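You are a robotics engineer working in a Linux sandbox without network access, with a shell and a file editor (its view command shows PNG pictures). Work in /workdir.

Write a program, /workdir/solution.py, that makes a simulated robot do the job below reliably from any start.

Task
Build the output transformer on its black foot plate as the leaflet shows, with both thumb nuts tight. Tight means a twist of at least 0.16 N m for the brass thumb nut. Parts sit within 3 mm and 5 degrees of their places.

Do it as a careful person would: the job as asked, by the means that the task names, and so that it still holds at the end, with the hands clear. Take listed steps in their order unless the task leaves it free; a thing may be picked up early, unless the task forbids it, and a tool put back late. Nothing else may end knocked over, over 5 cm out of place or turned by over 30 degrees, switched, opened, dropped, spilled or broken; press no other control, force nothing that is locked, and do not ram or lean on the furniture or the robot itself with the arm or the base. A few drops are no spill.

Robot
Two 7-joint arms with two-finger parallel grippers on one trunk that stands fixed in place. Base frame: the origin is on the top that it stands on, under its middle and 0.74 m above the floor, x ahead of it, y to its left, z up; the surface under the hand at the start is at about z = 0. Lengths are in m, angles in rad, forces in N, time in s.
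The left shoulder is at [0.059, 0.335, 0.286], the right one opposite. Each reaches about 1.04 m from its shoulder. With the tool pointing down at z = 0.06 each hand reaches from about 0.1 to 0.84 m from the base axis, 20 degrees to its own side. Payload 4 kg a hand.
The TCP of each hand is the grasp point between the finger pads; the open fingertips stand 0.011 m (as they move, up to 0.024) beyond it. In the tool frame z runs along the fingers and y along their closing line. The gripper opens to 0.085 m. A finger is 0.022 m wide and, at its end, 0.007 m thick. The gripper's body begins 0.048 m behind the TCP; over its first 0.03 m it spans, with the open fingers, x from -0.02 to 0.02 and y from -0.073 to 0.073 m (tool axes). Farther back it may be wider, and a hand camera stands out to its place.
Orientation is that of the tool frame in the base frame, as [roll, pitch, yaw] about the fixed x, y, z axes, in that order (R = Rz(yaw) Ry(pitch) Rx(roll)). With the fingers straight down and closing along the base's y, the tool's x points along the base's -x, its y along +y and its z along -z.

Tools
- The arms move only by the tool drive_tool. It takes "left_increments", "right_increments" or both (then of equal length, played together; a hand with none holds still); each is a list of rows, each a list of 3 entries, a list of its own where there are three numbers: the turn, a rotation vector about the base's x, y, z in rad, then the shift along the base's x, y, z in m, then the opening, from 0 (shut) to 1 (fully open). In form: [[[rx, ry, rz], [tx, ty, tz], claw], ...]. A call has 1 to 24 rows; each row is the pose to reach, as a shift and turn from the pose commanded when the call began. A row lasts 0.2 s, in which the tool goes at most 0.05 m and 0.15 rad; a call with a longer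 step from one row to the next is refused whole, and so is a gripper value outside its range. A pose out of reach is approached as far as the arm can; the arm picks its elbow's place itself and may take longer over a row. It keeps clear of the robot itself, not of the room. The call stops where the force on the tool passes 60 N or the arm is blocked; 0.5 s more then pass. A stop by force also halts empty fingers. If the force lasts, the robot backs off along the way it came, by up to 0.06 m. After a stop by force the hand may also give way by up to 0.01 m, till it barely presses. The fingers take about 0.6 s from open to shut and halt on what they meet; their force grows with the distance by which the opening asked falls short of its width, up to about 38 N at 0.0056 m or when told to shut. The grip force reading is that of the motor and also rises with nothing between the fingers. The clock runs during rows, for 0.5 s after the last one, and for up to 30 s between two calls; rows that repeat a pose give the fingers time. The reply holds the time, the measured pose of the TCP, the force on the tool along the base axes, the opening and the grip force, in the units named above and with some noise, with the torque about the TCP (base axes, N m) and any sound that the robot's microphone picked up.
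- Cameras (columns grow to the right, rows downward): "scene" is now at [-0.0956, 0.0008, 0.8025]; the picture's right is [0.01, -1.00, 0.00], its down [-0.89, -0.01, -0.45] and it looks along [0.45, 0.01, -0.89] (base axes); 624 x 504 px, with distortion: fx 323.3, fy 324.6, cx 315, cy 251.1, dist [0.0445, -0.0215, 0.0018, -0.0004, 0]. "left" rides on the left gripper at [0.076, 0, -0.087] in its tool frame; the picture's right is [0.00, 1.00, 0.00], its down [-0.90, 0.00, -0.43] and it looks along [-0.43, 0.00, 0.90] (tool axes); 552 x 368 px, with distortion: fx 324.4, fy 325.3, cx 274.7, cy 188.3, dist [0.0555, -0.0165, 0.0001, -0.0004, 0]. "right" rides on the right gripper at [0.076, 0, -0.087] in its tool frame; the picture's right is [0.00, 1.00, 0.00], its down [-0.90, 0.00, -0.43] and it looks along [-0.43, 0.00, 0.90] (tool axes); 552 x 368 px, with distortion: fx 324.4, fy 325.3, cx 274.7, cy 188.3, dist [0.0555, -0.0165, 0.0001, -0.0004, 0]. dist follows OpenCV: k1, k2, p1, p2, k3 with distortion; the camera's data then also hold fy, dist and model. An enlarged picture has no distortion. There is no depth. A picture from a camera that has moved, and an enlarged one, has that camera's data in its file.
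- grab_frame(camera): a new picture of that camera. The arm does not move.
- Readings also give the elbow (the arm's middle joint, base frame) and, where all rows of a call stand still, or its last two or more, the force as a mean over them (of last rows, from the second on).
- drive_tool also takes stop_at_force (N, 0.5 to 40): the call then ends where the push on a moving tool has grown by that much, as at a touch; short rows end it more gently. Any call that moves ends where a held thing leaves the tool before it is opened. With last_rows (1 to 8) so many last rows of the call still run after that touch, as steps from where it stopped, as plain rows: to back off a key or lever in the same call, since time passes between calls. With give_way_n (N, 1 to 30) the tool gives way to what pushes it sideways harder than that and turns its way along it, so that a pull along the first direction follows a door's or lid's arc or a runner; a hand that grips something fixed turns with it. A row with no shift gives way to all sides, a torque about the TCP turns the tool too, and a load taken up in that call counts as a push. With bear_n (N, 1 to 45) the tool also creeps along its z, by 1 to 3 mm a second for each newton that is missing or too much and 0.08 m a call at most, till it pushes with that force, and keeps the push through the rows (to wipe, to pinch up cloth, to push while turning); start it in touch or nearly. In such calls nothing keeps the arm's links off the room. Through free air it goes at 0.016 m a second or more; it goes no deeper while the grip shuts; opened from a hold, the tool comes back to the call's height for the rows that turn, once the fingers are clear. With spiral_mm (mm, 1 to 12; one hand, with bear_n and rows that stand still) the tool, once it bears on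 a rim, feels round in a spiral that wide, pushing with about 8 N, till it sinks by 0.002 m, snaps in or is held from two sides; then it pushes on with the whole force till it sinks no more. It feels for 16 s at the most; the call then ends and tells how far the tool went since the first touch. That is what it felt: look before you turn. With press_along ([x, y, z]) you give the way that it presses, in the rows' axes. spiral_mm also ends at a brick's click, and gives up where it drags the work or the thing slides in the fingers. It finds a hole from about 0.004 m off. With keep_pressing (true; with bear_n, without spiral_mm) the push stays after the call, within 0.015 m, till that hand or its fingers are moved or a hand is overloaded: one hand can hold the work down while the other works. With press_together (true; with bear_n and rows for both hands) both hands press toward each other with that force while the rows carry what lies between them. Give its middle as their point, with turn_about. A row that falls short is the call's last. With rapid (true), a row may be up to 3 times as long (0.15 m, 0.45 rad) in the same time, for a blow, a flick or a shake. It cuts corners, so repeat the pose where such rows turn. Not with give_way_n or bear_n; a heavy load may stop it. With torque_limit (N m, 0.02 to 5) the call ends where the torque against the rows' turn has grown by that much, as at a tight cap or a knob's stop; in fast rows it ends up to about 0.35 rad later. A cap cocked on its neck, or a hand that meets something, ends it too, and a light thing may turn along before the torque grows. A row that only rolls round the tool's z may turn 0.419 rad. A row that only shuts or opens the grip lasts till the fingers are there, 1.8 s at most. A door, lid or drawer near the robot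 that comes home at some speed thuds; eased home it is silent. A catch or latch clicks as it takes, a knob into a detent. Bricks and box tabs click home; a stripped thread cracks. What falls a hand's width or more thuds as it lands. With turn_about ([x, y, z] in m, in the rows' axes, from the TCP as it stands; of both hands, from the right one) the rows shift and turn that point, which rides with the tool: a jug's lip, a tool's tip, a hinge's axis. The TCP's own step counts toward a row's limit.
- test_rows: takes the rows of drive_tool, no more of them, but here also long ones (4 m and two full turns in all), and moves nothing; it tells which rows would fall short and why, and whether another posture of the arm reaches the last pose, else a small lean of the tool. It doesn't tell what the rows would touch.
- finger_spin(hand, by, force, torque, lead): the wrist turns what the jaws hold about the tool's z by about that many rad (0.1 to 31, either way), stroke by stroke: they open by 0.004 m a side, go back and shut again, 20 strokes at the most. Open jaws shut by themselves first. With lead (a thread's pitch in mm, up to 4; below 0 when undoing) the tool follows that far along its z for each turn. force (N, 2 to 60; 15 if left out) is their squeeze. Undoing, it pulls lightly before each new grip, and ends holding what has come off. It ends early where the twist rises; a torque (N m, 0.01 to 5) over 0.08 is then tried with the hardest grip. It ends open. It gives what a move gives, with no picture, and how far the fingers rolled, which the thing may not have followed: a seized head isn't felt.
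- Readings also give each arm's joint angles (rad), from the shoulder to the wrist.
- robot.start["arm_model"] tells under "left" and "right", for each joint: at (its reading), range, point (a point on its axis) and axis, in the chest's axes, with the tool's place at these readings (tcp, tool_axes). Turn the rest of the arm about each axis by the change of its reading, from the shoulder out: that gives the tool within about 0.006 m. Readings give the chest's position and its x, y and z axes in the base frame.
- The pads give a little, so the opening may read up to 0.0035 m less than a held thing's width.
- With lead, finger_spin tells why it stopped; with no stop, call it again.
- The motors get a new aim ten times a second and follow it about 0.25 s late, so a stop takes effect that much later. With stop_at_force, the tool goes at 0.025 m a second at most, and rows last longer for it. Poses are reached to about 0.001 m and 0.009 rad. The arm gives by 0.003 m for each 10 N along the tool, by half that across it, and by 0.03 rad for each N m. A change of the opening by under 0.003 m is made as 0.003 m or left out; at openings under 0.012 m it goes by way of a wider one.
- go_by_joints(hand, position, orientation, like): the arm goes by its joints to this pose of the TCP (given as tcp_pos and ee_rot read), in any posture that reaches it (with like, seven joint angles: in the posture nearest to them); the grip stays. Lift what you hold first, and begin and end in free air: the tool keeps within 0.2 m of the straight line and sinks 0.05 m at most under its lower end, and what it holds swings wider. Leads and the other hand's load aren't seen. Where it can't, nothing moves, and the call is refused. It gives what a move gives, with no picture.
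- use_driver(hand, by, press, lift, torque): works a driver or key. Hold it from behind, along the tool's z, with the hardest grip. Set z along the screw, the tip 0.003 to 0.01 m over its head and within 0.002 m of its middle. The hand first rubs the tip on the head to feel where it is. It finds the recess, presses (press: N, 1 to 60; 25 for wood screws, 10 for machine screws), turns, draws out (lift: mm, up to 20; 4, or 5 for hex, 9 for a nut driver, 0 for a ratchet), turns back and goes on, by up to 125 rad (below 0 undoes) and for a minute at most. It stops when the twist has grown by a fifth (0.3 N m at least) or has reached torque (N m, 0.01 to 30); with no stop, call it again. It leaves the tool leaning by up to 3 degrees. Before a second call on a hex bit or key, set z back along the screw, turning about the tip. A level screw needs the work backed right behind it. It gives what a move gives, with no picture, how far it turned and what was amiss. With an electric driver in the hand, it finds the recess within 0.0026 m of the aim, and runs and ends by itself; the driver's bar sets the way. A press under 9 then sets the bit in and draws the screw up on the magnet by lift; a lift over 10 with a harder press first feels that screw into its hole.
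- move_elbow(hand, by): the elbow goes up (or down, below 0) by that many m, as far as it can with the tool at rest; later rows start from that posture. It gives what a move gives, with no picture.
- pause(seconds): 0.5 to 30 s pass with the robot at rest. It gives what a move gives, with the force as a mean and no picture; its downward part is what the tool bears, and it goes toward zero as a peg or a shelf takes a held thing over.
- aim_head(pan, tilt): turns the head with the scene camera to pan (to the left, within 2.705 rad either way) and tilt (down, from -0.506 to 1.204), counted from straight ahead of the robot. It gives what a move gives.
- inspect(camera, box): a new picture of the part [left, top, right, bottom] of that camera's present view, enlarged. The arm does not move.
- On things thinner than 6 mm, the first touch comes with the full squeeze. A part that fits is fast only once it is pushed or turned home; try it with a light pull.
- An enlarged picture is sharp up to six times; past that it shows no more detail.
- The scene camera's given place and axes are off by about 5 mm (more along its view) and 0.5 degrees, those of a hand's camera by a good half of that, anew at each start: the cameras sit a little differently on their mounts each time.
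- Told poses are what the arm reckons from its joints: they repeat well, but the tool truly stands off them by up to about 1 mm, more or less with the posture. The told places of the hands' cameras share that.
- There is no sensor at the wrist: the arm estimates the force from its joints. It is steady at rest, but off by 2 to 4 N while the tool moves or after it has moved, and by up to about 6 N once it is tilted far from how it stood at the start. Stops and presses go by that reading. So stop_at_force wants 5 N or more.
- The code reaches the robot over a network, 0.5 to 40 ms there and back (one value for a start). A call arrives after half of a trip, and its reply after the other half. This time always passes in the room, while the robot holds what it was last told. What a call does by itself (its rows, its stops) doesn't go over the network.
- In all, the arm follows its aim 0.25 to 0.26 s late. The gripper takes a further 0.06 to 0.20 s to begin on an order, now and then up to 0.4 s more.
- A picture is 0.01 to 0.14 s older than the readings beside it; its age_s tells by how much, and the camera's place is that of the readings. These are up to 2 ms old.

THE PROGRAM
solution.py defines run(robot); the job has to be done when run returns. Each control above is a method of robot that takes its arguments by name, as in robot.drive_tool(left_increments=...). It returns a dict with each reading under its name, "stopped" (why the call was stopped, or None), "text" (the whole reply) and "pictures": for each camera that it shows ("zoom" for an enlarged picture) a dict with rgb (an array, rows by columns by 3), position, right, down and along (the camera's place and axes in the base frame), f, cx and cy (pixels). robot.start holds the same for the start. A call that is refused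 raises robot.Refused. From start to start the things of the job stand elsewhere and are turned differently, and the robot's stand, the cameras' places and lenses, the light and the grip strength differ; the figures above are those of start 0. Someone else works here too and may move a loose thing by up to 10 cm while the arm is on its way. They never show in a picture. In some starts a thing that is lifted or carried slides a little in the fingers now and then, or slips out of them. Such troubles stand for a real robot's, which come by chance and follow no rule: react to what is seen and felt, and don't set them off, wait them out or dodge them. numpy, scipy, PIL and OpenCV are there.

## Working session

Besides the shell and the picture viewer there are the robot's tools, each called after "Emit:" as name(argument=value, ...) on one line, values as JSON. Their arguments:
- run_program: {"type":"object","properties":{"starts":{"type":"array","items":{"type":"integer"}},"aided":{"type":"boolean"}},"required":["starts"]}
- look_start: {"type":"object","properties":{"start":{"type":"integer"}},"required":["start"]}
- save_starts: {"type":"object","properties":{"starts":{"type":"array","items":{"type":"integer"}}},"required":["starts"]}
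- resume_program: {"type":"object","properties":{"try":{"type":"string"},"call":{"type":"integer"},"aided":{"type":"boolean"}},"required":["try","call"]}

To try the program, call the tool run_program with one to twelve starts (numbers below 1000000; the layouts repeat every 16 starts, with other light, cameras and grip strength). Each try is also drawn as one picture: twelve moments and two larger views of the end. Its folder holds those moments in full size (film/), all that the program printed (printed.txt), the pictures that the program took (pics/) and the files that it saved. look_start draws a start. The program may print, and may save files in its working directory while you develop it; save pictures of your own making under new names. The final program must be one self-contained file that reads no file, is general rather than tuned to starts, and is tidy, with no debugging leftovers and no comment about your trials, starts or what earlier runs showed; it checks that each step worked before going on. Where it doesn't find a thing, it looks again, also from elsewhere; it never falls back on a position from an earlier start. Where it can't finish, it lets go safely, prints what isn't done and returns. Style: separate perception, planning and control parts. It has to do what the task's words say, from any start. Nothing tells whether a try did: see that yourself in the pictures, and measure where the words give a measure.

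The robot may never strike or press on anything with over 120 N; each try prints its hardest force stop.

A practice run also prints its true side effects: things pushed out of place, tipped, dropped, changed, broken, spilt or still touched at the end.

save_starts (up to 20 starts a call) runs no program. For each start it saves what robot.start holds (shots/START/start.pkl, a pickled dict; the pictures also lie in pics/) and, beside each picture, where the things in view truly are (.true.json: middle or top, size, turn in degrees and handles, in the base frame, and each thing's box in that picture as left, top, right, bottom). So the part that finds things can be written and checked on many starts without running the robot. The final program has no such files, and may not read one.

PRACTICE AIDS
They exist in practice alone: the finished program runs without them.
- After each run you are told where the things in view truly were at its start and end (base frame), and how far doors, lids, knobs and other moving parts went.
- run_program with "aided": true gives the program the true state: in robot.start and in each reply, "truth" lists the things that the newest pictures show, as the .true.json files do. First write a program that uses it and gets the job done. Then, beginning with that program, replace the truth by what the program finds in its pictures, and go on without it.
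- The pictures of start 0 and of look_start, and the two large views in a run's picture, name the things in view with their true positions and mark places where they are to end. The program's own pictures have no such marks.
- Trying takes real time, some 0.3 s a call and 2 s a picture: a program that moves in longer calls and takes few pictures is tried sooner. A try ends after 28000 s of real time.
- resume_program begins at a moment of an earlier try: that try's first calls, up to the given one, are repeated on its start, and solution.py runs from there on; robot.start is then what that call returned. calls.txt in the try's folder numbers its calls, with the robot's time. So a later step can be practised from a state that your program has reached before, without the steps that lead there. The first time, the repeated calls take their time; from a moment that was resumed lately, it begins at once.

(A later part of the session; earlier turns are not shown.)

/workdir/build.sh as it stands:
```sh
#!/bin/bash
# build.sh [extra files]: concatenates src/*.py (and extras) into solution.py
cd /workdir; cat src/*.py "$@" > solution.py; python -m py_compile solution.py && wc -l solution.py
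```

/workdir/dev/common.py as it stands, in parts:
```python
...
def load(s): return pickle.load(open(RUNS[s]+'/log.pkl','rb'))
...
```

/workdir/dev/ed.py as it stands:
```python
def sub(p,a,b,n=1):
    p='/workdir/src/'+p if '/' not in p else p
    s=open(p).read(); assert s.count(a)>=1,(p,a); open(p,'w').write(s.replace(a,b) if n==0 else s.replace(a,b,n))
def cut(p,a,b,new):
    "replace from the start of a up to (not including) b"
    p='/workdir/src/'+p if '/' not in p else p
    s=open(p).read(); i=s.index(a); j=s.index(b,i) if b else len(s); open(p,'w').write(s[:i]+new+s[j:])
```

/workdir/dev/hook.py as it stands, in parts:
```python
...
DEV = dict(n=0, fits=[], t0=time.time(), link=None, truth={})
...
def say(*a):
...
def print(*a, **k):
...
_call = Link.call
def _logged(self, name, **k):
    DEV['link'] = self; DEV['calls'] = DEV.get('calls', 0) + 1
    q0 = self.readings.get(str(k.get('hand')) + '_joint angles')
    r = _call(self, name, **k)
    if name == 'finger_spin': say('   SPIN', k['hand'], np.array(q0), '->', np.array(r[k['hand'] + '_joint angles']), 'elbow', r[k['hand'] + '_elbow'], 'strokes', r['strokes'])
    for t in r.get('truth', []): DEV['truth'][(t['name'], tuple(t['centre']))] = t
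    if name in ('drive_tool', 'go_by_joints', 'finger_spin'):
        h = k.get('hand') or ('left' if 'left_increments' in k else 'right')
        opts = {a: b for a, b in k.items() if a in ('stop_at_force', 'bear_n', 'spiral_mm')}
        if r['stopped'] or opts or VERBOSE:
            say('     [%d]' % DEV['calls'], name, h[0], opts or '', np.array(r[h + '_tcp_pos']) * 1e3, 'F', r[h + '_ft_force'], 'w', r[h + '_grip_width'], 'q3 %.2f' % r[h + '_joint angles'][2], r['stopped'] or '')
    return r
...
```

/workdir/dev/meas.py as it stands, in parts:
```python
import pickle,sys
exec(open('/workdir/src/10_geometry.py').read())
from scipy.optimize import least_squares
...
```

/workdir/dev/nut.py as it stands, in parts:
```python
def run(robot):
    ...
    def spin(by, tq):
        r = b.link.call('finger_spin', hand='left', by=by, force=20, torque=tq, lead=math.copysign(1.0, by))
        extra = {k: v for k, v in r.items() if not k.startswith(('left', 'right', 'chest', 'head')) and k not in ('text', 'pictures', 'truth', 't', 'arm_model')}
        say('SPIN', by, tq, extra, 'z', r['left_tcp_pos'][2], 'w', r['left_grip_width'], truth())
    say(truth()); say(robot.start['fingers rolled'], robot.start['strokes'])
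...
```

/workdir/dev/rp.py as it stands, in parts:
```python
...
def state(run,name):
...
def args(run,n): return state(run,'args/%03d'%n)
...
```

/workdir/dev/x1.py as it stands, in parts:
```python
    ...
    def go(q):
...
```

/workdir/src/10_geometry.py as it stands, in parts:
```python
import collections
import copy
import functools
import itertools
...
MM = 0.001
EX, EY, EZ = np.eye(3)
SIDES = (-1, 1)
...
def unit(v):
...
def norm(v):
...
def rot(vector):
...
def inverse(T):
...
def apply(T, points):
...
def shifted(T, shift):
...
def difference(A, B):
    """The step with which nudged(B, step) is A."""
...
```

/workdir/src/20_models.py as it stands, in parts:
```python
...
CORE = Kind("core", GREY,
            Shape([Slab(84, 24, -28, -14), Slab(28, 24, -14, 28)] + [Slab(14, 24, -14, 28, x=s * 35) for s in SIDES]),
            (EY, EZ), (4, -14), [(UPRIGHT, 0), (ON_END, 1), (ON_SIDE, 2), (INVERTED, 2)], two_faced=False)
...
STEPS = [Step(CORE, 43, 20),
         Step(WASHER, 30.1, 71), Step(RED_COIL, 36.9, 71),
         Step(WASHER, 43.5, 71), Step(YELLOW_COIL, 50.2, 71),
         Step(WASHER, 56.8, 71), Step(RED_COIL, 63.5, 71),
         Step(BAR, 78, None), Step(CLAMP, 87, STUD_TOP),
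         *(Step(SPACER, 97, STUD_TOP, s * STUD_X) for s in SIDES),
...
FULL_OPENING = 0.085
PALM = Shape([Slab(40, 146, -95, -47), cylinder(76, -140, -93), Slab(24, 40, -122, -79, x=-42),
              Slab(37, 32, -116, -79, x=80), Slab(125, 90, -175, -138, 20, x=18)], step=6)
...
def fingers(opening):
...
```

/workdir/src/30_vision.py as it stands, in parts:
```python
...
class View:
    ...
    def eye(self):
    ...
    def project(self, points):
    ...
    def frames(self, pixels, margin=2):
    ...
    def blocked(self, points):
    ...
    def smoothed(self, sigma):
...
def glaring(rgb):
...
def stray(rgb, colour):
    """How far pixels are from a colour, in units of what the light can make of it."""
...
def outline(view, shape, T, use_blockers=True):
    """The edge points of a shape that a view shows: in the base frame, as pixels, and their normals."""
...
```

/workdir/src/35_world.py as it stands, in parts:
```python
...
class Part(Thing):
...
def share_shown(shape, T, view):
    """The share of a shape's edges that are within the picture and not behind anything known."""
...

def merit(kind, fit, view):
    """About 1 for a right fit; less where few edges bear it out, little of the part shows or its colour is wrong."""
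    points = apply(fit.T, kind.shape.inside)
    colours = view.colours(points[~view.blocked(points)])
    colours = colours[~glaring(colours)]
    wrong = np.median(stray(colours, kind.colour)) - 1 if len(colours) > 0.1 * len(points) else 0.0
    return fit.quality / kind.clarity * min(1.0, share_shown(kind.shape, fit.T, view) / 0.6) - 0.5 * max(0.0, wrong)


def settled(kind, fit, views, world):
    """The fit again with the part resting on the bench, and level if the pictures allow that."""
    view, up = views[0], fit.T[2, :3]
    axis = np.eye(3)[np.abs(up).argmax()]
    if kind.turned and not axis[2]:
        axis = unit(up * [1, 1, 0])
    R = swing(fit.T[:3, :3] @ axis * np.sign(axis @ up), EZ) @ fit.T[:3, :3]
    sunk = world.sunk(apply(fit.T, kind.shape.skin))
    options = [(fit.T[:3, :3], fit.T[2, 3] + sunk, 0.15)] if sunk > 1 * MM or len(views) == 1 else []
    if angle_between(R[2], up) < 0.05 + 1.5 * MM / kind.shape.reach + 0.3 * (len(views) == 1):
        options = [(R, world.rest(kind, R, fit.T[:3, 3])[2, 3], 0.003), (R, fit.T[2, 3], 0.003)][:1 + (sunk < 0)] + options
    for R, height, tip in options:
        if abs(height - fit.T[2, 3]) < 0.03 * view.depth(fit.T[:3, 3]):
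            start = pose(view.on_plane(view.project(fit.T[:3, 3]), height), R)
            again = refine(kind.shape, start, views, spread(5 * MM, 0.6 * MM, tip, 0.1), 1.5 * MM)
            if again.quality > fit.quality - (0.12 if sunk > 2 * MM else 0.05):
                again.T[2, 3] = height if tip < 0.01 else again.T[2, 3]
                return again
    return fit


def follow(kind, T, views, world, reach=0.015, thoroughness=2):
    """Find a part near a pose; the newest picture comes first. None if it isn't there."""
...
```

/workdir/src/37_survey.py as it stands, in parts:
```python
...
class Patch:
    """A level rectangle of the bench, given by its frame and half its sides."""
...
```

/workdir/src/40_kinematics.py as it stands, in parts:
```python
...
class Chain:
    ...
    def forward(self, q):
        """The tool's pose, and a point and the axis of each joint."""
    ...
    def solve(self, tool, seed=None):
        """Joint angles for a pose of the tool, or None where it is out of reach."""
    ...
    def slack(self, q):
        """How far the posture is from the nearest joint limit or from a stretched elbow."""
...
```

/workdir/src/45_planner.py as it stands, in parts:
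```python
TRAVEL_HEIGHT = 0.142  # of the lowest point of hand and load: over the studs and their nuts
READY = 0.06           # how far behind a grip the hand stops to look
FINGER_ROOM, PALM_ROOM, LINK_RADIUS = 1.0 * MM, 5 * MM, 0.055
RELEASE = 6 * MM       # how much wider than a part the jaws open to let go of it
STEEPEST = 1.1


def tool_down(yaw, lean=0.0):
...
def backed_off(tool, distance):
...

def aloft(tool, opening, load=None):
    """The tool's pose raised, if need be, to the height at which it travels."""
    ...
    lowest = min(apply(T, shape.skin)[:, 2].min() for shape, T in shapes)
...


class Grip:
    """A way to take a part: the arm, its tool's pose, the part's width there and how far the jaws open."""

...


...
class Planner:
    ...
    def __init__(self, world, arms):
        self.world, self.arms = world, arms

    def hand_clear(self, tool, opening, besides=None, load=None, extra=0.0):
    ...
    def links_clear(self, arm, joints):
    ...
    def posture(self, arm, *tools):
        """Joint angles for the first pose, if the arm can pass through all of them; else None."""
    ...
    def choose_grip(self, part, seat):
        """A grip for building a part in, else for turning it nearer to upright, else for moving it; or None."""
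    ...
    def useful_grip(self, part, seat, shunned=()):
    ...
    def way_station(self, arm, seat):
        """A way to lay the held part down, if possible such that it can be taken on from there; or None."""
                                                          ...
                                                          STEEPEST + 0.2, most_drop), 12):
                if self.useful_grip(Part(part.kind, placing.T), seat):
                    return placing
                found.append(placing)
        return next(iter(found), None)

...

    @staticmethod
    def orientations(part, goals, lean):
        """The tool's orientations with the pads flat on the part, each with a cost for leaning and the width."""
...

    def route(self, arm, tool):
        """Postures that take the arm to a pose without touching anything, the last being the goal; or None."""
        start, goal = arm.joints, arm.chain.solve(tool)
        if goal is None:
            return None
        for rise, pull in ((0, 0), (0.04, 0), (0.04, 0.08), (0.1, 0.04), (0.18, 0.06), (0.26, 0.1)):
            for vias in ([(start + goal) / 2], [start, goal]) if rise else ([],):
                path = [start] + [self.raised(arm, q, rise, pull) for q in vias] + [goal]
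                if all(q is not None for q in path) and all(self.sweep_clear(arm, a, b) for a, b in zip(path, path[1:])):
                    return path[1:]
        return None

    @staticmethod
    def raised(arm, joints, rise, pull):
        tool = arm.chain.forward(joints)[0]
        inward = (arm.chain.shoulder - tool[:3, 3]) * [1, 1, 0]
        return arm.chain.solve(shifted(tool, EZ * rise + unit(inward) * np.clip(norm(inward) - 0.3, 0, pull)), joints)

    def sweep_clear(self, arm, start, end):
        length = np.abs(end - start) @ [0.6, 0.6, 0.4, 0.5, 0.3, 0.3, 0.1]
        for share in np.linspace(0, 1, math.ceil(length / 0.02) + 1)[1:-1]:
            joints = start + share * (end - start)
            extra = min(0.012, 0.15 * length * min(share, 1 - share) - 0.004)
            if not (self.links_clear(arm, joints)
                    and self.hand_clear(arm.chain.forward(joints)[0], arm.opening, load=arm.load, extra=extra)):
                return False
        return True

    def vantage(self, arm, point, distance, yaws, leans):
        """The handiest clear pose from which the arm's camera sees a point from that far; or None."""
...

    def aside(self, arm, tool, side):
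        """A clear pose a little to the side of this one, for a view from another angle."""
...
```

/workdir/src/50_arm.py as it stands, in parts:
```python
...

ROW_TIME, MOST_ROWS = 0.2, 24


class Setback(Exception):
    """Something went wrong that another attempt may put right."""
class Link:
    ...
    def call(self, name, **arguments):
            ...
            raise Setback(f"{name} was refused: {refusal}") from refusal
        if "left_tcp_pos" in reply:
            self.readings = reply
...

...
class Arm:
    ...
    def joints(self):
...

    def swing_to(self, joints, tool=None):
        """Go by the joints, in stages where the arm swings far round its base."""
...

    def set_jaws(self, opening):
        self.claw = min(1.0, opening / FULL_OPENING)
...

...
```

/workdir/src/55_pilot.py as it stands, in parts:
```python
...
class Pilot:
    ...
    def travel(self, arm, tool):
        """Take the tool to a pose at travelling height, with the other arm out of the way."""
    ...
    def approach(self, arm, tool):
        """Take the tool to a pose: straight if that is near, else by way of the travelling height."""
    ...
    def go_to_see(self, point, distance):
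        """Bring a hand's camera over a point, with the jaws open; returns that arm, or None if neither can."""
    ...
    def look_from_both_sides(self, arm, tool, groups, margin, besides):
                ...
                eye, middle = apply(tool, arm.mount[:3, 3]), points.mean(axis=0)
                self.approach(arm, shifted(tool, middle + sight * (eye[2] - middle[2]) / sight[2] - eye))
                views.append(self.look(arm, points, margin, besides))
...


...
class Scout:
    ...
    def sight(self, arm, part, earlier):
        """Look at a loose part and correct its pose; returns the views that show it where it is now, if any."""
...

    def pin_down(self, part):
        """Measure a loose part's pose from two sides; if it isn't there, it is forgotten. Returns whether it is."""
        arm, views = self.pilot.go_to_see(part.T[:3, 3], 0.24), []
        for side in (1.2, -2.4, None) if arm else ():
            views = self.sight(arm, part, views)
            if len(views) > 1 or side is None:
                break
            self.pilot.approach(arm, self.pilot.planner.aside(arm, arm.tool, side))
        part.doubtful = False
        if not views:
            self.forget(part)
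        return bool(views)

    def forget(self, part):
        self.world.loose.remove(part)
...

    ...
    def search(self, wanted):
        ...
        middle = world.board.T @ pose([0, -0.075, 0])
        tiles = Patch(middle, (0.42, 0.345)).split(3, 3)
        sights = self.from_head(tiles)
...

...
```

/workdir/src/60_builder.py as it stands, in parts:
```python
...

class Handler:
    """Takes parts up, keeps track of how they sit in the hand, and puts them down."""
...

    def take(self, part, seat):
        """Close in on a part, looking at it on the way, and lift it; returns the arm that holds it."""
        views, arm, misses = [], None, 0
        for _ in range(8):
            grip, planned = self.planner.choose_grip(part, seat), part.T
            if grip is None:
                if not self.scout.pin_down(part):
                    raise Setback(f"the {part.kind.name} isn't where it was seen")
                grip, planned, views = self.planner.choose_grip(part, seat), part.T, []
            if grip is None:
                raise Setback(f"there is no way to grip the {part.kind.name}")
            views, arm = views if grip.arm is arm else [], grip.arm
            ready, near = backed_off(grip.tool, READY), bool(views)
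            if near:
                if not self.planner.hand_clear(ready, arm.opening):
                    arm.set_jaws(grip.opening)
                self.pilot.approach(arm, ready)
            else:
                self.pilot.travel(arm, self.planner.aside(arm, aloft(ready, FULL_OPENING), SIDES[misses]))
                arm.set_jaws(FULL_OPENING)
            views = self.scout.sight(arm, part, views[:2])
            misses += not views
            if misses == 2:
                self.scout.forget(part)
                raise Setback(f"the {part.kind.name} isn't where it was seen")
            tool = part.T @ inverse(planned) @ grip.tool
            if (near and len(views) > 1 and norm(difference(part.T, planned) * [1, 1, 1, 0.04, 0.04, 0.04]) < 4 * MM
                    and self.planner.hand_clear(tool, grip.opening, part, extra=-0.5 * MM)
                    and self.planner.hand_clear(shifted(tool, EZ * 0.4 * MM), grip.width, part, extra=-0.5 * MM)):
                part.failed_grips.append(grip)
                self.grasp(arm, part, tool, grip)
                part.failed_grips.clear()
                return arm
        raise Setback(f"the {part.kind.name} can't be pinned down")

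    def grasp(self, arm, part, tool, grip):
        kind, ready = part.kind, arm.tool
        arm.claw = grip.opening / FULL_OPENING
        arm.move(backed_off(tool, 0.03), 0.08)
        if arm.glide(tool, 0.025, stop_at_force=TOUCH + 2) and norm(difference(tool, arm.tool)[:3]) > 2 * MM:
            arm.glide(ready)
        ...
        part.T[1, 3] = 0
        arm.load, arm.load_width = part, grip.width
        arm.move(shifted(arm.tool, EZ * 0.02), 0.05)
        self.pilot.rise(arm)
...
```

```bash
cd /workdir && cat > /tmp/t.py <<'E'
exec(open('/workdir/dev/rp.py').read())
def busy(kind,T,view):
    points=apply(T,kind.shape.inside); pixels=view.project(points[~view.blocked(points)]); pixels=pixels[view.frames(pixels,3)]
    scale=view.scale(T[:3,3]); edges=outline(view,kind.shape,T,False)[1]
    far=np.linalg.norm(pixels[:,None]-edges,axis=2).min(axis=1)>max(2*MM*scale,3)
    p=np.round(pixels[far]).astype(int)
    if len(p)<10: return -1,-1,len(p)
    im=view.smoothed(max(.8,.3*MM*scale)).mean(axis=2); k=max(1,round(.6*MM*scale))
    X=np.clip(p[:,0],k,im.shape[1]-1-k);Y=np.clip(p[:,1],k,im.shape[0]-1-k)
    g=np.hypot(im[Y,X+k]-im[Y,X-k],im[Y+k,X]-im[Y-k,X])
    return round(float((g>12).mean()),2),round(float((g>20).mean()),2),len(p)
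for run in ('021_start8','021_start4','021_start10','021_start7'):
    out=collections.defaultdict(list)
    for l in open(f'runs/{run}/log.txt'):
        m=re.match(r'\s*[\d.]+\s+follow #(\d+) q',l)
        if m:
            n,a,k,r=args(run,int(m[1]))
            if len(a[2])==1: out[a[0].name].append((int(m[1]),*busy(a[0],r.T,a[2][0])[:2]))
    print(run)
    for k,v in out.items(): print('  ',k,v)
E
python /tmp/t.py
```

```text
021_start8
   clamp [(42, 0.0, 0.0), (43, 0.0, 0.0)]
   core [(45, 0.02, 0.0), (46, 0.02, 0.01), (51, 0.0, 0.0), (52, 0.01, 0.0)]
   core bar [(48, 0.51, 0.47), (49, 0.51, 0.5), (144, 0.4, 0.36), (145, 0.47, 0.46), (146, 0.35, 0.3)]
   washer [(63, 0.0, 0.0), (64, 0.0, 0.0), (89, 0.0, 0.0), (90, 0.0, 0.0), (113, 0.0, 0.0), (114, 0.0, 0.0)]
   red coil [(75, 0.0, 0.0), (76, 0.0, 0.0), (125, 0.0, 0.0), (132, 0.0, 0.0), (133, 0.0, 0.0)]
   yellow coil [(101, 0.0, 0.0), (102, 0.0, 0.0)]
021_start4
   clamp [(52, 0.0, 0.0), (53, 0.0, 0.0), (173, 0.0, 0.0), (174, 0.0, 0.0)]
   core [(55, 0.07, 0.01), (56, 0.09, 0.01), (61, 0.04, 0.01), (62, 0.03, 0.0)]
   spacer [(58, -1, -1), (59, -1, -1), (193, 0.53, 0.26), (194, 0.14, 0.1), (205, 0.1, 0.0), (206, 0.14, 0.04)]
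   washer [(73, 0.0, 0.0), (74, 0.0, 0.0), (97, 0.0, 0.0), (98, 0.0, 0.0), (121, 0.0, 0.0), (122, 0.0, 0.0)]
   red coil [(85, 0.0, 0.0), (86, 0.0, 0.0), (133, 0.0, 0.0), (134, 0.0, 0.0)]
   yellow coil [(109, 0.0, 0.0), (110, 0.0, 0.0)]
   core bar [(145, 0.08, 0.0), (146, 0.05, 0.0), (159, 0.0, 0.0), (160, 0.01, 0.0)]
   terminal board [(217, 0.11, 0.1), (218, 0.04, 0.03), (219, 0.05, 0.03)]
   thumb nut [(238, 0.0, 0.0), (239, 0.0, 0.0), (248, 0.0, 0.0), (249, 0.0, 0.0), (250, 0.0, 0.0)]
021_start10
   core bar [(42, 0.01, 0.0), (43, 0.03, 0.0), (146, 0.01, 0.0), (147, 0.01, 0.0)]
   clamp [(45, 0.0, 0.0), (46, 0.0, 0.0), (160, 0.0, 0.0), (161, 0.0, 0.0), (164, 0.0, 0.0), (165, 0.0, 0.0), (166, 0.0, 0.0)]
   core [(48, 0.0, 0.0), (49, 0.0, 0.0)]
   washer [(60, 0.0, 0.0), (61, 0.0, 0.0), (86, 0.0, 0.0), (87, 0.0, 0.0), (116, 0.0, 0.0), (117, 0.0, 0.0)]
   red coil [(74, 0.0, 0.0), (75, 0.0, 0.0), (128, 0.0, 0.0), (129, 0.0, 0.0), (132, 0.0, 0.0), (133, 0.0, 0.0)]
   yellow coil [(98, 0.0, 0.0), (99, 0.0, 0.0), (102, 0.0, 0.0), (103, 0.0, 0.0)]
   spacer [(185, 0.0, 0.0), (186, 0.22, 0.04), (188, 0.36, 0.18), (189, 0.19, 0.0), (200, 0.27, 0.0), (201, 0.38, 0.15)]
   terminal board [(212, 0.03, 0.01), (213, 0.04, 0.02)]
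   thumb nut [(232, 0.0, 0.0), (233, 0.01, 0.0), (242, 0.0, 0.0), (243, 0.02, 0.0), (246, 0.0, 0.0), (247, 0.0, 0.0)]
021_start7
   red coil [(42, 0.0, 0.0), (43, 0.0, 0.0)]
   core [(45, 0.0, 0.0), (46, 0.0, 0.0), (48, 0.0, 0.0), (49, 0.0, 0.0), (52, 0.0, 0.0), (53, 0.0, 0.0)]
```

```bash
cd /workdir && cat > /tmp/e.py <<'E'
exec(open('/workdir/dev/ed.py').read())
cut('35_world.py','def merit(','def settled(','''def share_marked(shape, T, points, view):
    """The share of some points of a shape at which the picture shows an edge though the shape has none."""
    pixels, scale = view.project(points), view.scale(T[:3, 3])
    edges, k = outline(view, shape, T, use_blockers=False)[1], max(1, round(0.6 * MM * scale))
    plain = np.linalg.norm(pixels[:, None] - edges, axis=2).min(axis=1, initial=np.inf) > max(2 * MM * scale, 3)
    x, y = np.round(pixels[plain & view.frames(pixels, k + 1)]).astype(int).T
    image = view.smoothed(max(0.8, 0.3 * MM * scale))
    slope = np.hypot((image[y, x + k] - image[y, x - k]).mean(axis=1), (image[y + k, x] - image[y - k, x]).mean(axis=1))
    return (slope > 20).sum() / max(len(slope), 30)


def merit(kind, fit, view):
    """About 1 for a right fit; less where few edges bear it out, little of the part shows or its faces look wrong."""
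    points = apply(fit.T, kind.shape.inside)
    shown = points[~view.blocked(points)]
    colours = view.colours(shown)
    colours = colours[~glaring(colours)]
    off_colour = np.median(stray(colours, kind.colour)) - 1 if len(colours) > 0.1 * len(points) else 0.0
    marked = 0.0 if kind.turned else share_marked(kind.shape, fit.T, shown[:200], view) - 0.12
    support = fit.quality / kind.clarity * min(1.0, share_shown(kind.shape, fit.T, view) / 0.6)
    return support - 0.5 * max(0.0, off_colour) - max(0.0, marked)


''')
cut('55_pilot.py','    def pin_down(','    def forget(','''    def pin_down(self, part):
        """Measure a loose part's pose from two sides; if it isn't there, it is forgotten. Returns whether it is."""
        arm, views, part.doubtful = self.pilot.go_to_see(part.T[:3, 3], 0.24), [], False
        if arm is None:
            return True
        for tool in [self.pilot.planner.aside(arm, arm.tool, 2.5 * k) for k in range(5)]:
            self.pilot.approach(arm, tool)
            views = self.sight(arm, part, views) or views
            if len(views) > 1:
                return True
        self.forget(part)
        return False

''')
cut('45_planner.py','    def aside(',None,'''    def aside(self, arm, tool, bearing):
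        """A clear pose a little to the side of this one, for a view from another angle."""
        way = rot(EZ * bearing) @ unit(tool[:3, 1] * [1, 1, 0])
        return self.towards(arm, tool, way * 0.045, (1, -1, 0.45, -0.45))

    def towards(self, arm, tool, shift, shares=(1, 0.75, 0.5, 0.25)):
        """The pose shifted by the first of the shares of a shift that leaves the hand clear and within reach."""
        poses = (shifted(tool, shift * share) for share in shares)
        return next((T for T in poses if self.posture(arm, T) is not None
                     and self.hand_clear(T, FULL_OPENING, load=arm.load, extra=0.01)), tool)
''')
sub('60_builder.py','aloft(ready, FULL_OPENING), SIDES[misses]))','aloft(ready, FULL_OPENING), math.pi * misses))')
sub('55_pilot.py','''                self.approach(arm, shifted(tool, middle + sight * (eye[2] - middle[2]) / sight[2] - eye))''',
'''                self.approach(arm, self.planner.towards(arm, tool, middle + sight * (eye[2] - middle[2]) / sight[2] - eye))''')
sub('55_pilot.py','Patch(middle, (0.42, 0.345))','Patch(middle, (0.45, 0.345))')
cut('45_planner.py','    def route(','    @staticmethod\n    def raised','''    def route(self, arm, tool):
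        """Postures that take the arm to a pose without touching anything, the last being the goal; or None."""
        start, goal = arm.joints, arm.chain.solve(tool)
        if goal is None:
            return None
        for rise, pull in ((0, 0), (0.04, 0), (0.1, 0.04), (0.2, 0.08)):
            for vias in ([(start + goal) / 2], [start, goal]) if rise else ([],):
                path = [start] + [self.raised(arm, q, rise, pull) for q in vias] + [goal]
                if all(q is not None for q in path) and all(self.sweep_clear(arm, a, b) for a, b in zip(path, path[1:])):
                    return path[1:]
        return self.detour(arm, start, goal)

    def detour(self, arm, start, goal):
        """A route through random postures, grown from both ends until these meet; or None."""
        trees = [[start]], [[goal]]
        for _ in range(150):
            via = start + self.random.uniform(-0.1, 1.1) * (goal - start) + self.random.normal(*DETOUR)
            if arm.chain.slack(via) > 0 and self.pose_clear(arm, via, 0.012):
                paths = [min(tree, key=lambda path: sweep_length(path[-1], via)) + [via] for tree in trees]
                joined = [self.sweep_clear(arm, *path[-2:]) for path in paths]
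                if all(joined):
                    return paths[0][1:] + paths[1][-2::-1]
                for tree, path in itertools.compress(zip(trees, paths), joined):
                    tree.append(path)
        return None

''')
cut('45_planner.py','    def sweep_clear(','    def vantage(','''    def pose_clear(self, arm, joints, extra):
        tool = arm.chain.forward(joints)[0]
        return (lowest_point(tool, arm.opening, arm.load) > SWEEP_HEIGHT and self.links_clear(arm, joints)
                and self.hand_clear(tool, arm.opening, load=arm.load, extra=extra))

    def sweep_clear(self, arm, start, end):
        length = sweep_length(start, end)
        shares = np.linspace(0, 1, math.ceil(length / 0.02) + 1)[1:-1]
        return all(self.pose_clear(arm, start + s * (end - start), min(0.012, 0.15 * length * min(s, 1 - s) - 0.004))
                   for s in self.random.permutation(shares))

''')
cut('45_planner.py','def aloft(','class Grip','''def lowest_point(tool, opening, load):
    shapes = [(fingers(opening), tool), (PALM, tool)] + ([(load.shape, tool @ load.T)] if load else [])
    return min((shape.skin @ T[2, :3]).min() + T[2, 3] for shape, T in shapes)


def aloft(tool, opening, load=None):
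    """The tool's pose raised, if need be, to the height at which it travels."""
    return shifted(tool, EZ * max(0.0, TRAVEL_HEIGHT - lowest_point(tool, opening, load)))


def sweep_length(start, end):
    """About the longest way that a point of the arm goes between two postures."""
    return float(np.abs(end - start) @ [0.6, 0.6, 0.4, 0.5, 0.3, 0.3, 0.1])


''')
sub('45_planner.py','''READY = 0.06 ''','''SWEEP_HEIGHT = 0.1     # the least that is left of it where a route sags: over any loose part
READY = 0.06 ''')
sub('45_planner.py','''STEEPEST = 1.1
''','''STEEPEST = 1.1
DETOUR = [0, -0.2, 0, 0, 0, 0, 0], [0.25, 0.25, 0, 0.3, 0.3, 0.3, 0.5]  # mean and spread of a detour's joint angles
''')
sub('45_planner.py','''        self.world, self.arms = world, arms
''','''        self.world, self.arms, self.random = world, arms, np.random.default_rng(0)
''')
sub('45_planner.py','''                if self.useful_grip(Part(part.kind, placing.T), seat):
                    return placing
                found.append(placing)
''','''                if self.route(arm, aloft(placing.T @ inverse(arm.load.T), arm.opening, arm.load)):
                    if self.useful_grip(Part(part.kind, placing.T), seat):
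                        return placing
                    found.append(placing)
''')
cut('50_arm.py','    def swing_to(','    def set_jaws(','''    def swing_to(self, joints, tool=None, halvings=2):
        """Go by the joints, in stages where the way is long or is refused in one go."""
        T = self.chain.forward(joints)[0] if tool is None else shifted(tool, -self.offset)
        self.parked = False
        if (np.abs(joints - self.joints) < LONGEST_SWING).all():
            try:
                stopped = self.link.call("go_by_joints", hand=self.side, position=T[:3, 3].tolist(), like=joints.tolist(),
                                         orientation=Rotation.from_matrix(T[:3, :3]).as_euler("xyz").tolist())["stopped"]
            except Setback:
                if not halvings:
                    raise
                halvings -= 1
            else:
                if stopped:
                    raise Setback(f"the {self.side} arm stopped short: {stopped}")
                return
        self.swing_to((self.joints + joints) / 2, None, halvings)
        self.swing_to(joints, tool, halvings)

''')
sub('50_arm.py','''ROW_TIME, MOST_ROWS = 0.2, 24
''','''ROW_TIME, MOST_ROWS = 0.2, 24
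LONGEST_SWING = np.array([1.1, 1.5, 1.5, 1.5, 1.5, 1.5, 2.6])
''')
cut('60_builder.py','    def take(','    def grasp(','''    def take(self, part, seat):
        """Close in on a part, looking at it on the way, and lift it; returns the arm that holds it."""
        views, arm, misses = [], None, 0
        for _ in range(8):
            grip = None if part.doubtful else self.planner.choose_grip(part, seat)
            if grip is None:
                if not self.scout.pin_down(part):
                    raise Setback(f"the {part.kind.name} isn't where it was seen")
                grip, views = self.planner.choose_grip(part, seat), []
            if grip is None:
                part.failed_grips.append(None)
                raise Setback(f"there is no way to grip the {part.kind.name}")
            views, arm, planned = views if grip.arm is arm else [], grip.arm, part.T
            near = bool(views)
            with shunning(part, grip):
                self.get_ready(grip, near, misses)
                views = self.scout.sight(arm, part, views[:2])
                tool = part.T @ inverse(planned) @ grip.tool
                if (near and len(views) > 1 and norm(difference(part.T, planned) * [1, 1, 1, 0.04, 0.04, 0.04]) < 4 * MM
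                        and self.planner.hand_clear(tool, grip.opening, part, extra=-0.5 * MM)
                        and self.planner.hand_clear(shifted(tool, EZ * 0.4 * MM), grip.width, part, extra=-0.5 * MM)):
                    self.grasp(arm, part, tool, grip)
                    return arm
            misses += not views
            if misses == 2:
                self.scout.forget(part)
                raise Setback(f"the {part.kind.name} isn't where it was seen")
        part.doubtful = True
        raise Setback(f"the {part.kind.name} can't be pinned down")

    def get_ready(self, grip, near, misses):
        """Bring the hand to where it looks at a part: just behind the grip, or else higher up and to one side."""
        arm, ready = grip.arm, backed_off(grip.tool, READY)
        if near:
            if not self.planner.hand_clear(ready, arm.opening):
                arm.set_jaws(grip.opening)
            self.pilot.approach(arm, ready)
        else:
            self.pilot.travel(arm, self.planner.aside(arm, aloft(ready, FULL_OPENING), math.pi * misses))
            arm.set_jaws(FULL_OPENING)

''')
sub('60_builder.py','''                part.failed_grips.append(None)
''','')
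sub('60_builder.py','''class Handler:''','''@contextlib.contextmanager
def shunning(part, grip):
    """After a setback the part is looked at anew, and another grip is preferred."""
    try:
        yield
    except Setback:
        part.doubtful = True
        part.failed_grips.append(grip)
        raise


class Handler:''')
sub('60_builder.py','''        arm.load, arm.load_width = part, grip.width
''','''        arm.load, arm.load_width, part.failed_grips = part, grip.width, []
''')
sub('10_geometry.py','import collections\n','import collections\nimport contextlib\n')
sub('/workdir/dev/hook.py','''    r = _call(self, name, **k)
''','''    try: r = _call(self, name, **k)
    except Setback:
        say('   REFUSED', name, q0, {a: np.array(b) for a, b in k.items()}); DEV['calls'] -= 0; raise
''')
E
python /tmp/e.py; ./build.sh dev/hook.py; tail -5 runs/021_start7/calls.txt; grep -c . runs/021_start7/calls.txt; ls runs/021_start7/*.pkl
cat > /tmp/t.py <<'E'
exec(open('/workdir/dev/rp.py').read())
def put(arm,T):
    arm.link.readings=dict(arm.link.readings); r=arm.link.readings
    r[arm.side+'_tcp_pos']=T[:3,3]-arm.offset; r[arm.side+'_ee_rot']=Rotation.from_matrix(T[:3,:3]).as_euler('xyz'); r[arm.side+'_joint angles']=arm.chain.solve(T)
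b=state('021_start7','state_0_75'); w=b.world; pl=b.planner; pl.random=np.random.default_rng(0)
part=[p for p in w.loose if p.kind is CORE][0]; seat=w.foot.T@STEPS[0].seat
part.T=args('021_start7',54)[3].T
g=pl.choose_grip(part,seat); arm=g.arm;  w.loose.remove(part); part.T=args('021_start7',55)[3].T; arm.load=part; arm.load_width=g.width
put(arm,aloft(g.tool,g.width,part)); arm.link.readings['left_grip_width']=.056
t=time.time();p=pl.way_station(arm,seat); tool=aloft(shifted(p.T,EZ*.04)@inverse(arm.load.T),arm.opening,arm.load)
print(time.time()-t,p.T,arm.joints,pl.route(arm,tool),time.time()-t)
for n in (48,49,144,145,146):
    _,a,k,r=args('021_start8',n); f=follow(*a,**k); print(n,f and (f.merit,f.T[:3,3]))
E
python /tmp/t.py
```

```text
2338 solution.py
95 232.4 s drive_tool
96 234.7 s drive_tool
97 237.0 s drive_tool
98 239.5 s drive_tool
99 240.2 s drive_tool
99
runs/021_start7/state_0_100.pkl
runs/021_start7/state_0_102.pkl
runs/021_start7/state_0_104.pkl
runs/021_start7/state_0_106.pkl
runs/021_start7/state_0_54.pkl
runs/021_start7/state_0_75.pkl
runs/021_start7/state_0_88.pkl
runs/021_start7/state_0_90.pkl
runs/021_start7/state_0_92.pkl
runs/021_start7/state_0_94.pkl
runs/021_start7/state_0_96.pkl
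runs/021_start7/state_0_98.pkl
4.55931544303894 [[-0.   -0.71 -0.71  0.51]
 [ 0.   -0.71  0.71 -0.15]
 [-1.    0.    0.    0.04]
 [ 0.    0.    0.    1.  ]] [ 0.36  0.65  0.    1.9  -0.89  1.23  2.55] [array([ 0.83,  0.28,  0.  ,  1.53, -0.79,  0.83,  2.59]), array([0.93, 0.7 , 0.  , 0.81, 0.55, 1.88, 1.72]), array([ 0.73,  0.44,  0.  ,  1.03, -0.08,  1.84,  2.02]), array([0.69, 0.38, 0.  , 1.21, 0.16, 1.7 , 1.6 ]), array([1.21, 0.69, 0.  , 1.3 , 0.13, 1.69, 1.71]), array([1.12, 1.14, 0.  , 0.5 , 0.62, 1.71, 1.27])] 5.450361728668213
48 None
49 None
144 None
145 (np.float64(0.5934135809006083), array([0.19, 0.19, 0.02]))
146 (np.float64(0.6095415281122195), array([0.2 , 0.17, 0.05]))
```

```bash
cd /workdir && cat > /tmp/e.py <<'E'
exec(open('/workdir/dev/ed.py').read())
sub('/workdir/dev/hook.py',"DEV['calls'] -= 0","DEV['calls'] -= 1")
sub('45_planner.py','''                    return paths[0][1:] + paths[1][-2::-1]
''','''                    return self.shortened(arm, paths[0] + paths[1][-2::-1])
''')
sub('45_planner.py','''    @staticmethod
    def raised''','''    def shortened(self, arm, path):
        """The postures of a clear path after the first, less those that can be skipped."""
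        skip = next((k for k in range(len(path) - 1, 1, -1) if self.sweep_clear(arm, path[0], path[k])), 1)
        return path[1:] if len(path) < 3 else [path[skip]] + self.shortened(arm, path[skip:])

    @staticmethod
    def raised''')
E
python /tmp/e.py; ./build.sh dev/hook.py
```

```text
2343 solution.py
```

Emit:
run_program(starts=[7,8,1,14])

```text
start 7: the program ran to its end; ended at 4943 s after 1332 calls; force stops 0; side effects: none; picture: runs/023_start7/film.png
truly, at the start (base frame, m): three-legged core middle [0.132, 0.068, 0.012], turned 92.0 degrees; insulating washer middle [0.225, -0.117, 0.024], turned -90.0 degrees; red coil middle [0.155, 0.235, 0.011], turned 91.0 degrees; insulating washer middle [0.31, -0.117, 0.024], turned -90.0 degrees; yellow coil middle [0.26, 0.395, 0.015], turned 26.0 degrees; insulating washer middle [0.395, -0.117, 0.024], turned -90.0 degrees; red coil middle [0.321, 0.499, 0.006], turned -50.0 degrees; core bar middle [0.441, 0.407, 0.016], turned 136.0 degrees; steel clamp middle [0.385, 0.235, 0.022], turned -90.0 degrees; ceramic spacer middle [0.215, 0.242, 0.017], turned 164.0 degrees; ceramic spacer middle [0.423, -0.2, 0.008], turned -122.0 degrees; brown terminal board middle [0.385, 0.055, 0.028], turned -90.0 degrees; brass thumb nut middle [0.176, 0.156, 0.016], turned 18.0 degrees; brass thumb nut middle [0.436, -0.025, 0.016], turned 22.0 degrees; transformer kit board middle [0.31, 0.145, 0.012], turned -90.0 degrees; transformer leaflet middle [0.596, 0.158, 0.133], turned -89.0 degrees
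truly, at the end (base frame, m): three-legged core middle [0.25, 0.145, 0.043], turned -91.0 degrees; red coil middle [0.25, 0.145, 0.037], turned 90.0 degrees; yellow coil middle [0.249, 0.145, 0.05], turned -90.0 degrees; red coil middle [0.249, 0.145, 0.064], turned -90.0 degrees; core bar middle [0.25, 0.145, 0.078], turned 89.0 degrees; steel clamp middle [0.25, 0.145, 0.084], turned -91.0 degrees; ceramic spacer middle [0.25, 0.088, 0.097], turned -51.0 degrees; brown terminal board middle [0.25, 0.146, 0.109], turned -90.0 degrees; brass thumb nut middle [0.251, 0.203, 0.115], turned -164.0 degrees; brass thumb nut middle [0.25, 0.087, 0.116], turned 59.0 degrees
Setback: the right arm stopped short: None
Setback: the thumb nuts don't get tight
Setback: the thumb nuts don't get tight
Setback: the thumb nuts don't get tight
Setback: the thumb nuts don't get tight
Setback: the thumb nuts don't get tight
The transformer is built and both thumb nuts are tight.
sim 4943 s, real 4239 s

start 8: the program ran to its end; ended at 592 s after 419 calls; force stops 0; side effects: none; picture: runs/023_start8/film.png
truly, at the start (base frame, m): three-legged core middle [0.219, 0.433, 0.037], turned -149.0 degrees; insulating washer middle [0.225, -0.067, 0.024], turned -90.0 degrees; insulating washer middle [0.31, -0.067, 0.024], turned -90.0 degrees; yellow coil middle [0.459, 0.477, 0.012], turned -92.0 degrees; insulating washer middle [0.395, -0.067, 0.024], turned -90.0 degrees; red coil middle [0.343, 0.547, 0.006], turned 64.0 degrees; core bar middle [0.463, 0.329, 0.011], turned -90.0 degrees; steel clamp middle [0.385, 0.285, 0.022], turned -90.0 degrees; ceramic spacer middle [0.38, -0.126, 0.007], turned -180.0 degrees; ceramic spacer middle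 [0.457, 0.163, 0.008], turned -84.0 degrees; brown terminal board middle [0.385, 0.105, 0.028], turned -90.0 degrees; brass thumb nut middle [0.219, 0.083, 0.016], turned -122.0 degrees; brass thumb nut middle [0.342, 0.269, 0.016], turned 79.0 degrees; power supply leaflet middle [0.528, 0.795, 0.133], turned -90.0 degrees; steel thumb nut middle [0.195, 0.733, 0.119], turned -90.0 degrees; small plywood block middle [0.2, 0.61, 0.009], turned -90.0 degrees
truly, at the end (base frame, m): three-legged core middle [0.25, 0.195, 0.043], turned 90.0 degrees; red coil middle [0.25, 0.195, 0.037], turned -90.0 degrees; yellow coil middle [0.25, 0.196, 0.05], turned -90.0 degrees; red coil middle [0.25, 0.196, 0.064], turned -90.0 degrees; core bar middle [0.463, 0.329, 0.011], turned -90.0 degrees; steel clamp middle [0.385, 0.285, 0.022], turned -90.0 degrees; ceramic spacer middle [0.38, -0.126, 0.007], turned -180.0 degrees; ceramic spacer middle [0.457, 0.163, 0.008], turned -84.0 degrees; brown terminal board middle [0.385, 0.105, 0.028], turned -90.0 degrees; brass thumb nut middle [0.219, 0.083, 0.016], turned -122.0 degrees; brass thumb nut middle [0.342, 0.269, 0.016], turned 79.0 degrees
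Setback: there is no way to grip the core bar
Setback: there is no way to grip the core bar
Setback: there is no way to grip the core bar
Setback: there is no way to grip the core bar
Setback: there is no way to grip the core bar
Setback: there is no way to grip the core bar
Setback: there is no way to grip the core bar
Setback: there is no way to grip the core bar
Setback: there is no way to grip the core bar
Setback: there is no way to grip the core bar
Setback: there is no way to grip the core bar
Setback: there is no way to grip the core bar
Not finished, as too many attempts have failed: not built in: core bar, clamp, spacer, spacer, terminal board,
sim 592 s, real 519 s

start 1: the program ran to its end; ended at 473 s after 402 calls; force stops 0; side effects: none; picture: runs/023_start1/film.png
truly, at the start (base frame, m): three-legged core middle [0.249, 0.181, 0.037], turned 142.0 degrees; insulating washer middle [0.275, -0.267, 0.024], turned -90.0 degrees; red coil middle [0.344, 0.349, 0.006], turned -16.0 degrees; insulating washer middle [0.36, -0.267, 0.024], turned -90.0 degrees; yellow coil middle [0.352, 0.151, 0.015], turned 9.0 degrees; insulating washer middle [0.445, -0.267, 0.024], turned -90.0 degrees; red coil middle [0.472, 0.212, 0.015], turned -168.0 degrees; core bar middle [0.105, 0.197, 0.007], turned 49.0 degrees; steel clamp middle [0.435, 0.085, 0.022], turned -90.0 degrees; ceramic spacer middle [0.312, -0.36, 0.008], turned -15.0 degrees; ceramic spacer middle [0.245, -0.16, 0.017], turned 47.0 degrees; brown terminal board middle [0.435, -0.095, 0.028], turned -90.0 degrees; brass thumb nut middle [0.291, -0.126, 0.016], turned 12.0 degrees; brass thumb nut middle [0.212, 0.069, 0.011], turned -160.0 degrees; transformer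 leaflet middle [0.624, 0.03, 0.133], turned -90.0 degrees; transformer kit board middle [0.36, -0.005, 0.012], turned -90.0 degrees
truly, at the end (base frame, m): three-legged core middle [0.3, -0.005, 0.043], turned 90.0 degrees; red coil middle [0.3, -0.005, 0.064], turned -89.0 degrees; yellow coil middle [0.3, -0.005, 0.05], turned -90.0 degrees; red coil middle [0.3, -0.005, 0.037], turned 90.0 degrees; core bar middle [0.105, 0.197, 0.007], turned 49.0 degrees; steel clamp middle [0.435, 0.085, 0.022], turned -90.0 degrees; ceramic spacer middle [0.312, -0.36, 0.008], turned -15.0 degrees; ceramic spacer middle [0.245, -0.16, 0.017], turned 47.0 degrees; brown terminal board middle [0.435, -0.095, 0.028], turned -90.0 degrees; brass thumb nut middle [0.291, -0.126, 0.016], turned 12.0 degrees; brass thumb nut middle [0.212, 0.069, 0.011], turned -159.0 degrees
Setback: there is no way to grip the core bar
Setback: there is no way to grip the core bar
Setback: there is no way to grip the core bar
Setback: there is no way to grip the core bar
Setback: there is no way to grip the core bar
Setback: there is no way to grip the core bar
Setback: there is no way to grip the core bar
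Setback: there is no way to grip the core bar
Setback: there is no way to grip the core bar
Setback: there is no way to grip the core bar
Setback: there is no way to grip the core bar
Setback: there is no way to grip the core bar
Not finished, as too many attempts have failed: not built in: core bar, clamp, spacer, spacer, terminal board,
sim 473 s, real 355 s

start 14: the program ran to its end; ended at 1296 s after 720 calls; force stops 0; side effects: none; picture: runs/023_start14/film.png
truly, at the start (base frame, m): three-legged core middle [0.578, 0.283, 0.028], turned -86.0 degrees; insulating washer middle [0.275, -0.267, 0.024], turned -90.0 degrees; red coil middle [0.412, 0.351, 0.006], turned -22.0 degrees; insulating washer middle [0.36, -0.267, 0.024], turned -90.0 degrees; yellow coil middle [0.082, 0.177, 0.006], turned 138.0 degrees; insulating washer middle [0.445, -0.267, 0.024], turned -90.0 degrees; red coil middle [0.42, 0.235, 0.015], turned -22.0 degrees; core bar middle [0.195, 0.111, 0.012], turned -54.0 degrees; steel clamp middle [0.435, 0.085, 0.022], turned -90.0 degrees; ceramic spacer middle [0.223, -0.142, 0.017], turned 144.0 degrees; ceramic spacer middle [0.512, -0.144, 0.008], turned -101.0 degrees; brown terminal board middle [0.435, -0.095, 0.028], turned -90.0 degrees; brass thumb nut middle [0.232, -0.051, 0.016], turned 103.0 degrees; brass thumb nut middle [0.508, -0.199, 0.011], turned -20.0 degrees; transformer kit board middle [0.36, -0.005, 0.012], turned -90.0 degrees; transformer leaflet middle [0.635, -0.005, 0.133], turned -90.0 degrees
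truly, at the end (base frame, m): three-legged core middle [0.3, -0.005, 0.043], turned -91.0 degrees; red coil middle [0.299, -0.004, 0.064], turned -91.0 degrees; yellow coil middle [0.3, -0.004, 0.05], turned 89.0 degrees; red coil middle [0.3, -0.005, 0.037], turned -91.0 degrees; steel clamp middle [0.299, -0.005, 0.084], turned -91.0 degrees; ceramic spacer middle [0.299, -0.063, 0.097], turned -85.0 degrees; brown terminal board middle [0.299, -0.005, 0.109], turned -91.0 degrees; brass thumb nut middle [0.301, 0.053, 0.115], turned -88.0 degrees; brass thumb nut middle [0.299, -0.063, 0.116], turned -29.0 degrees
Setback: there is no way to grip the clamp
Setback: there is no way to grip the clamp
The transformer is built and both thumb nuts are tight.
sim 1296 s, real 1078 s
```

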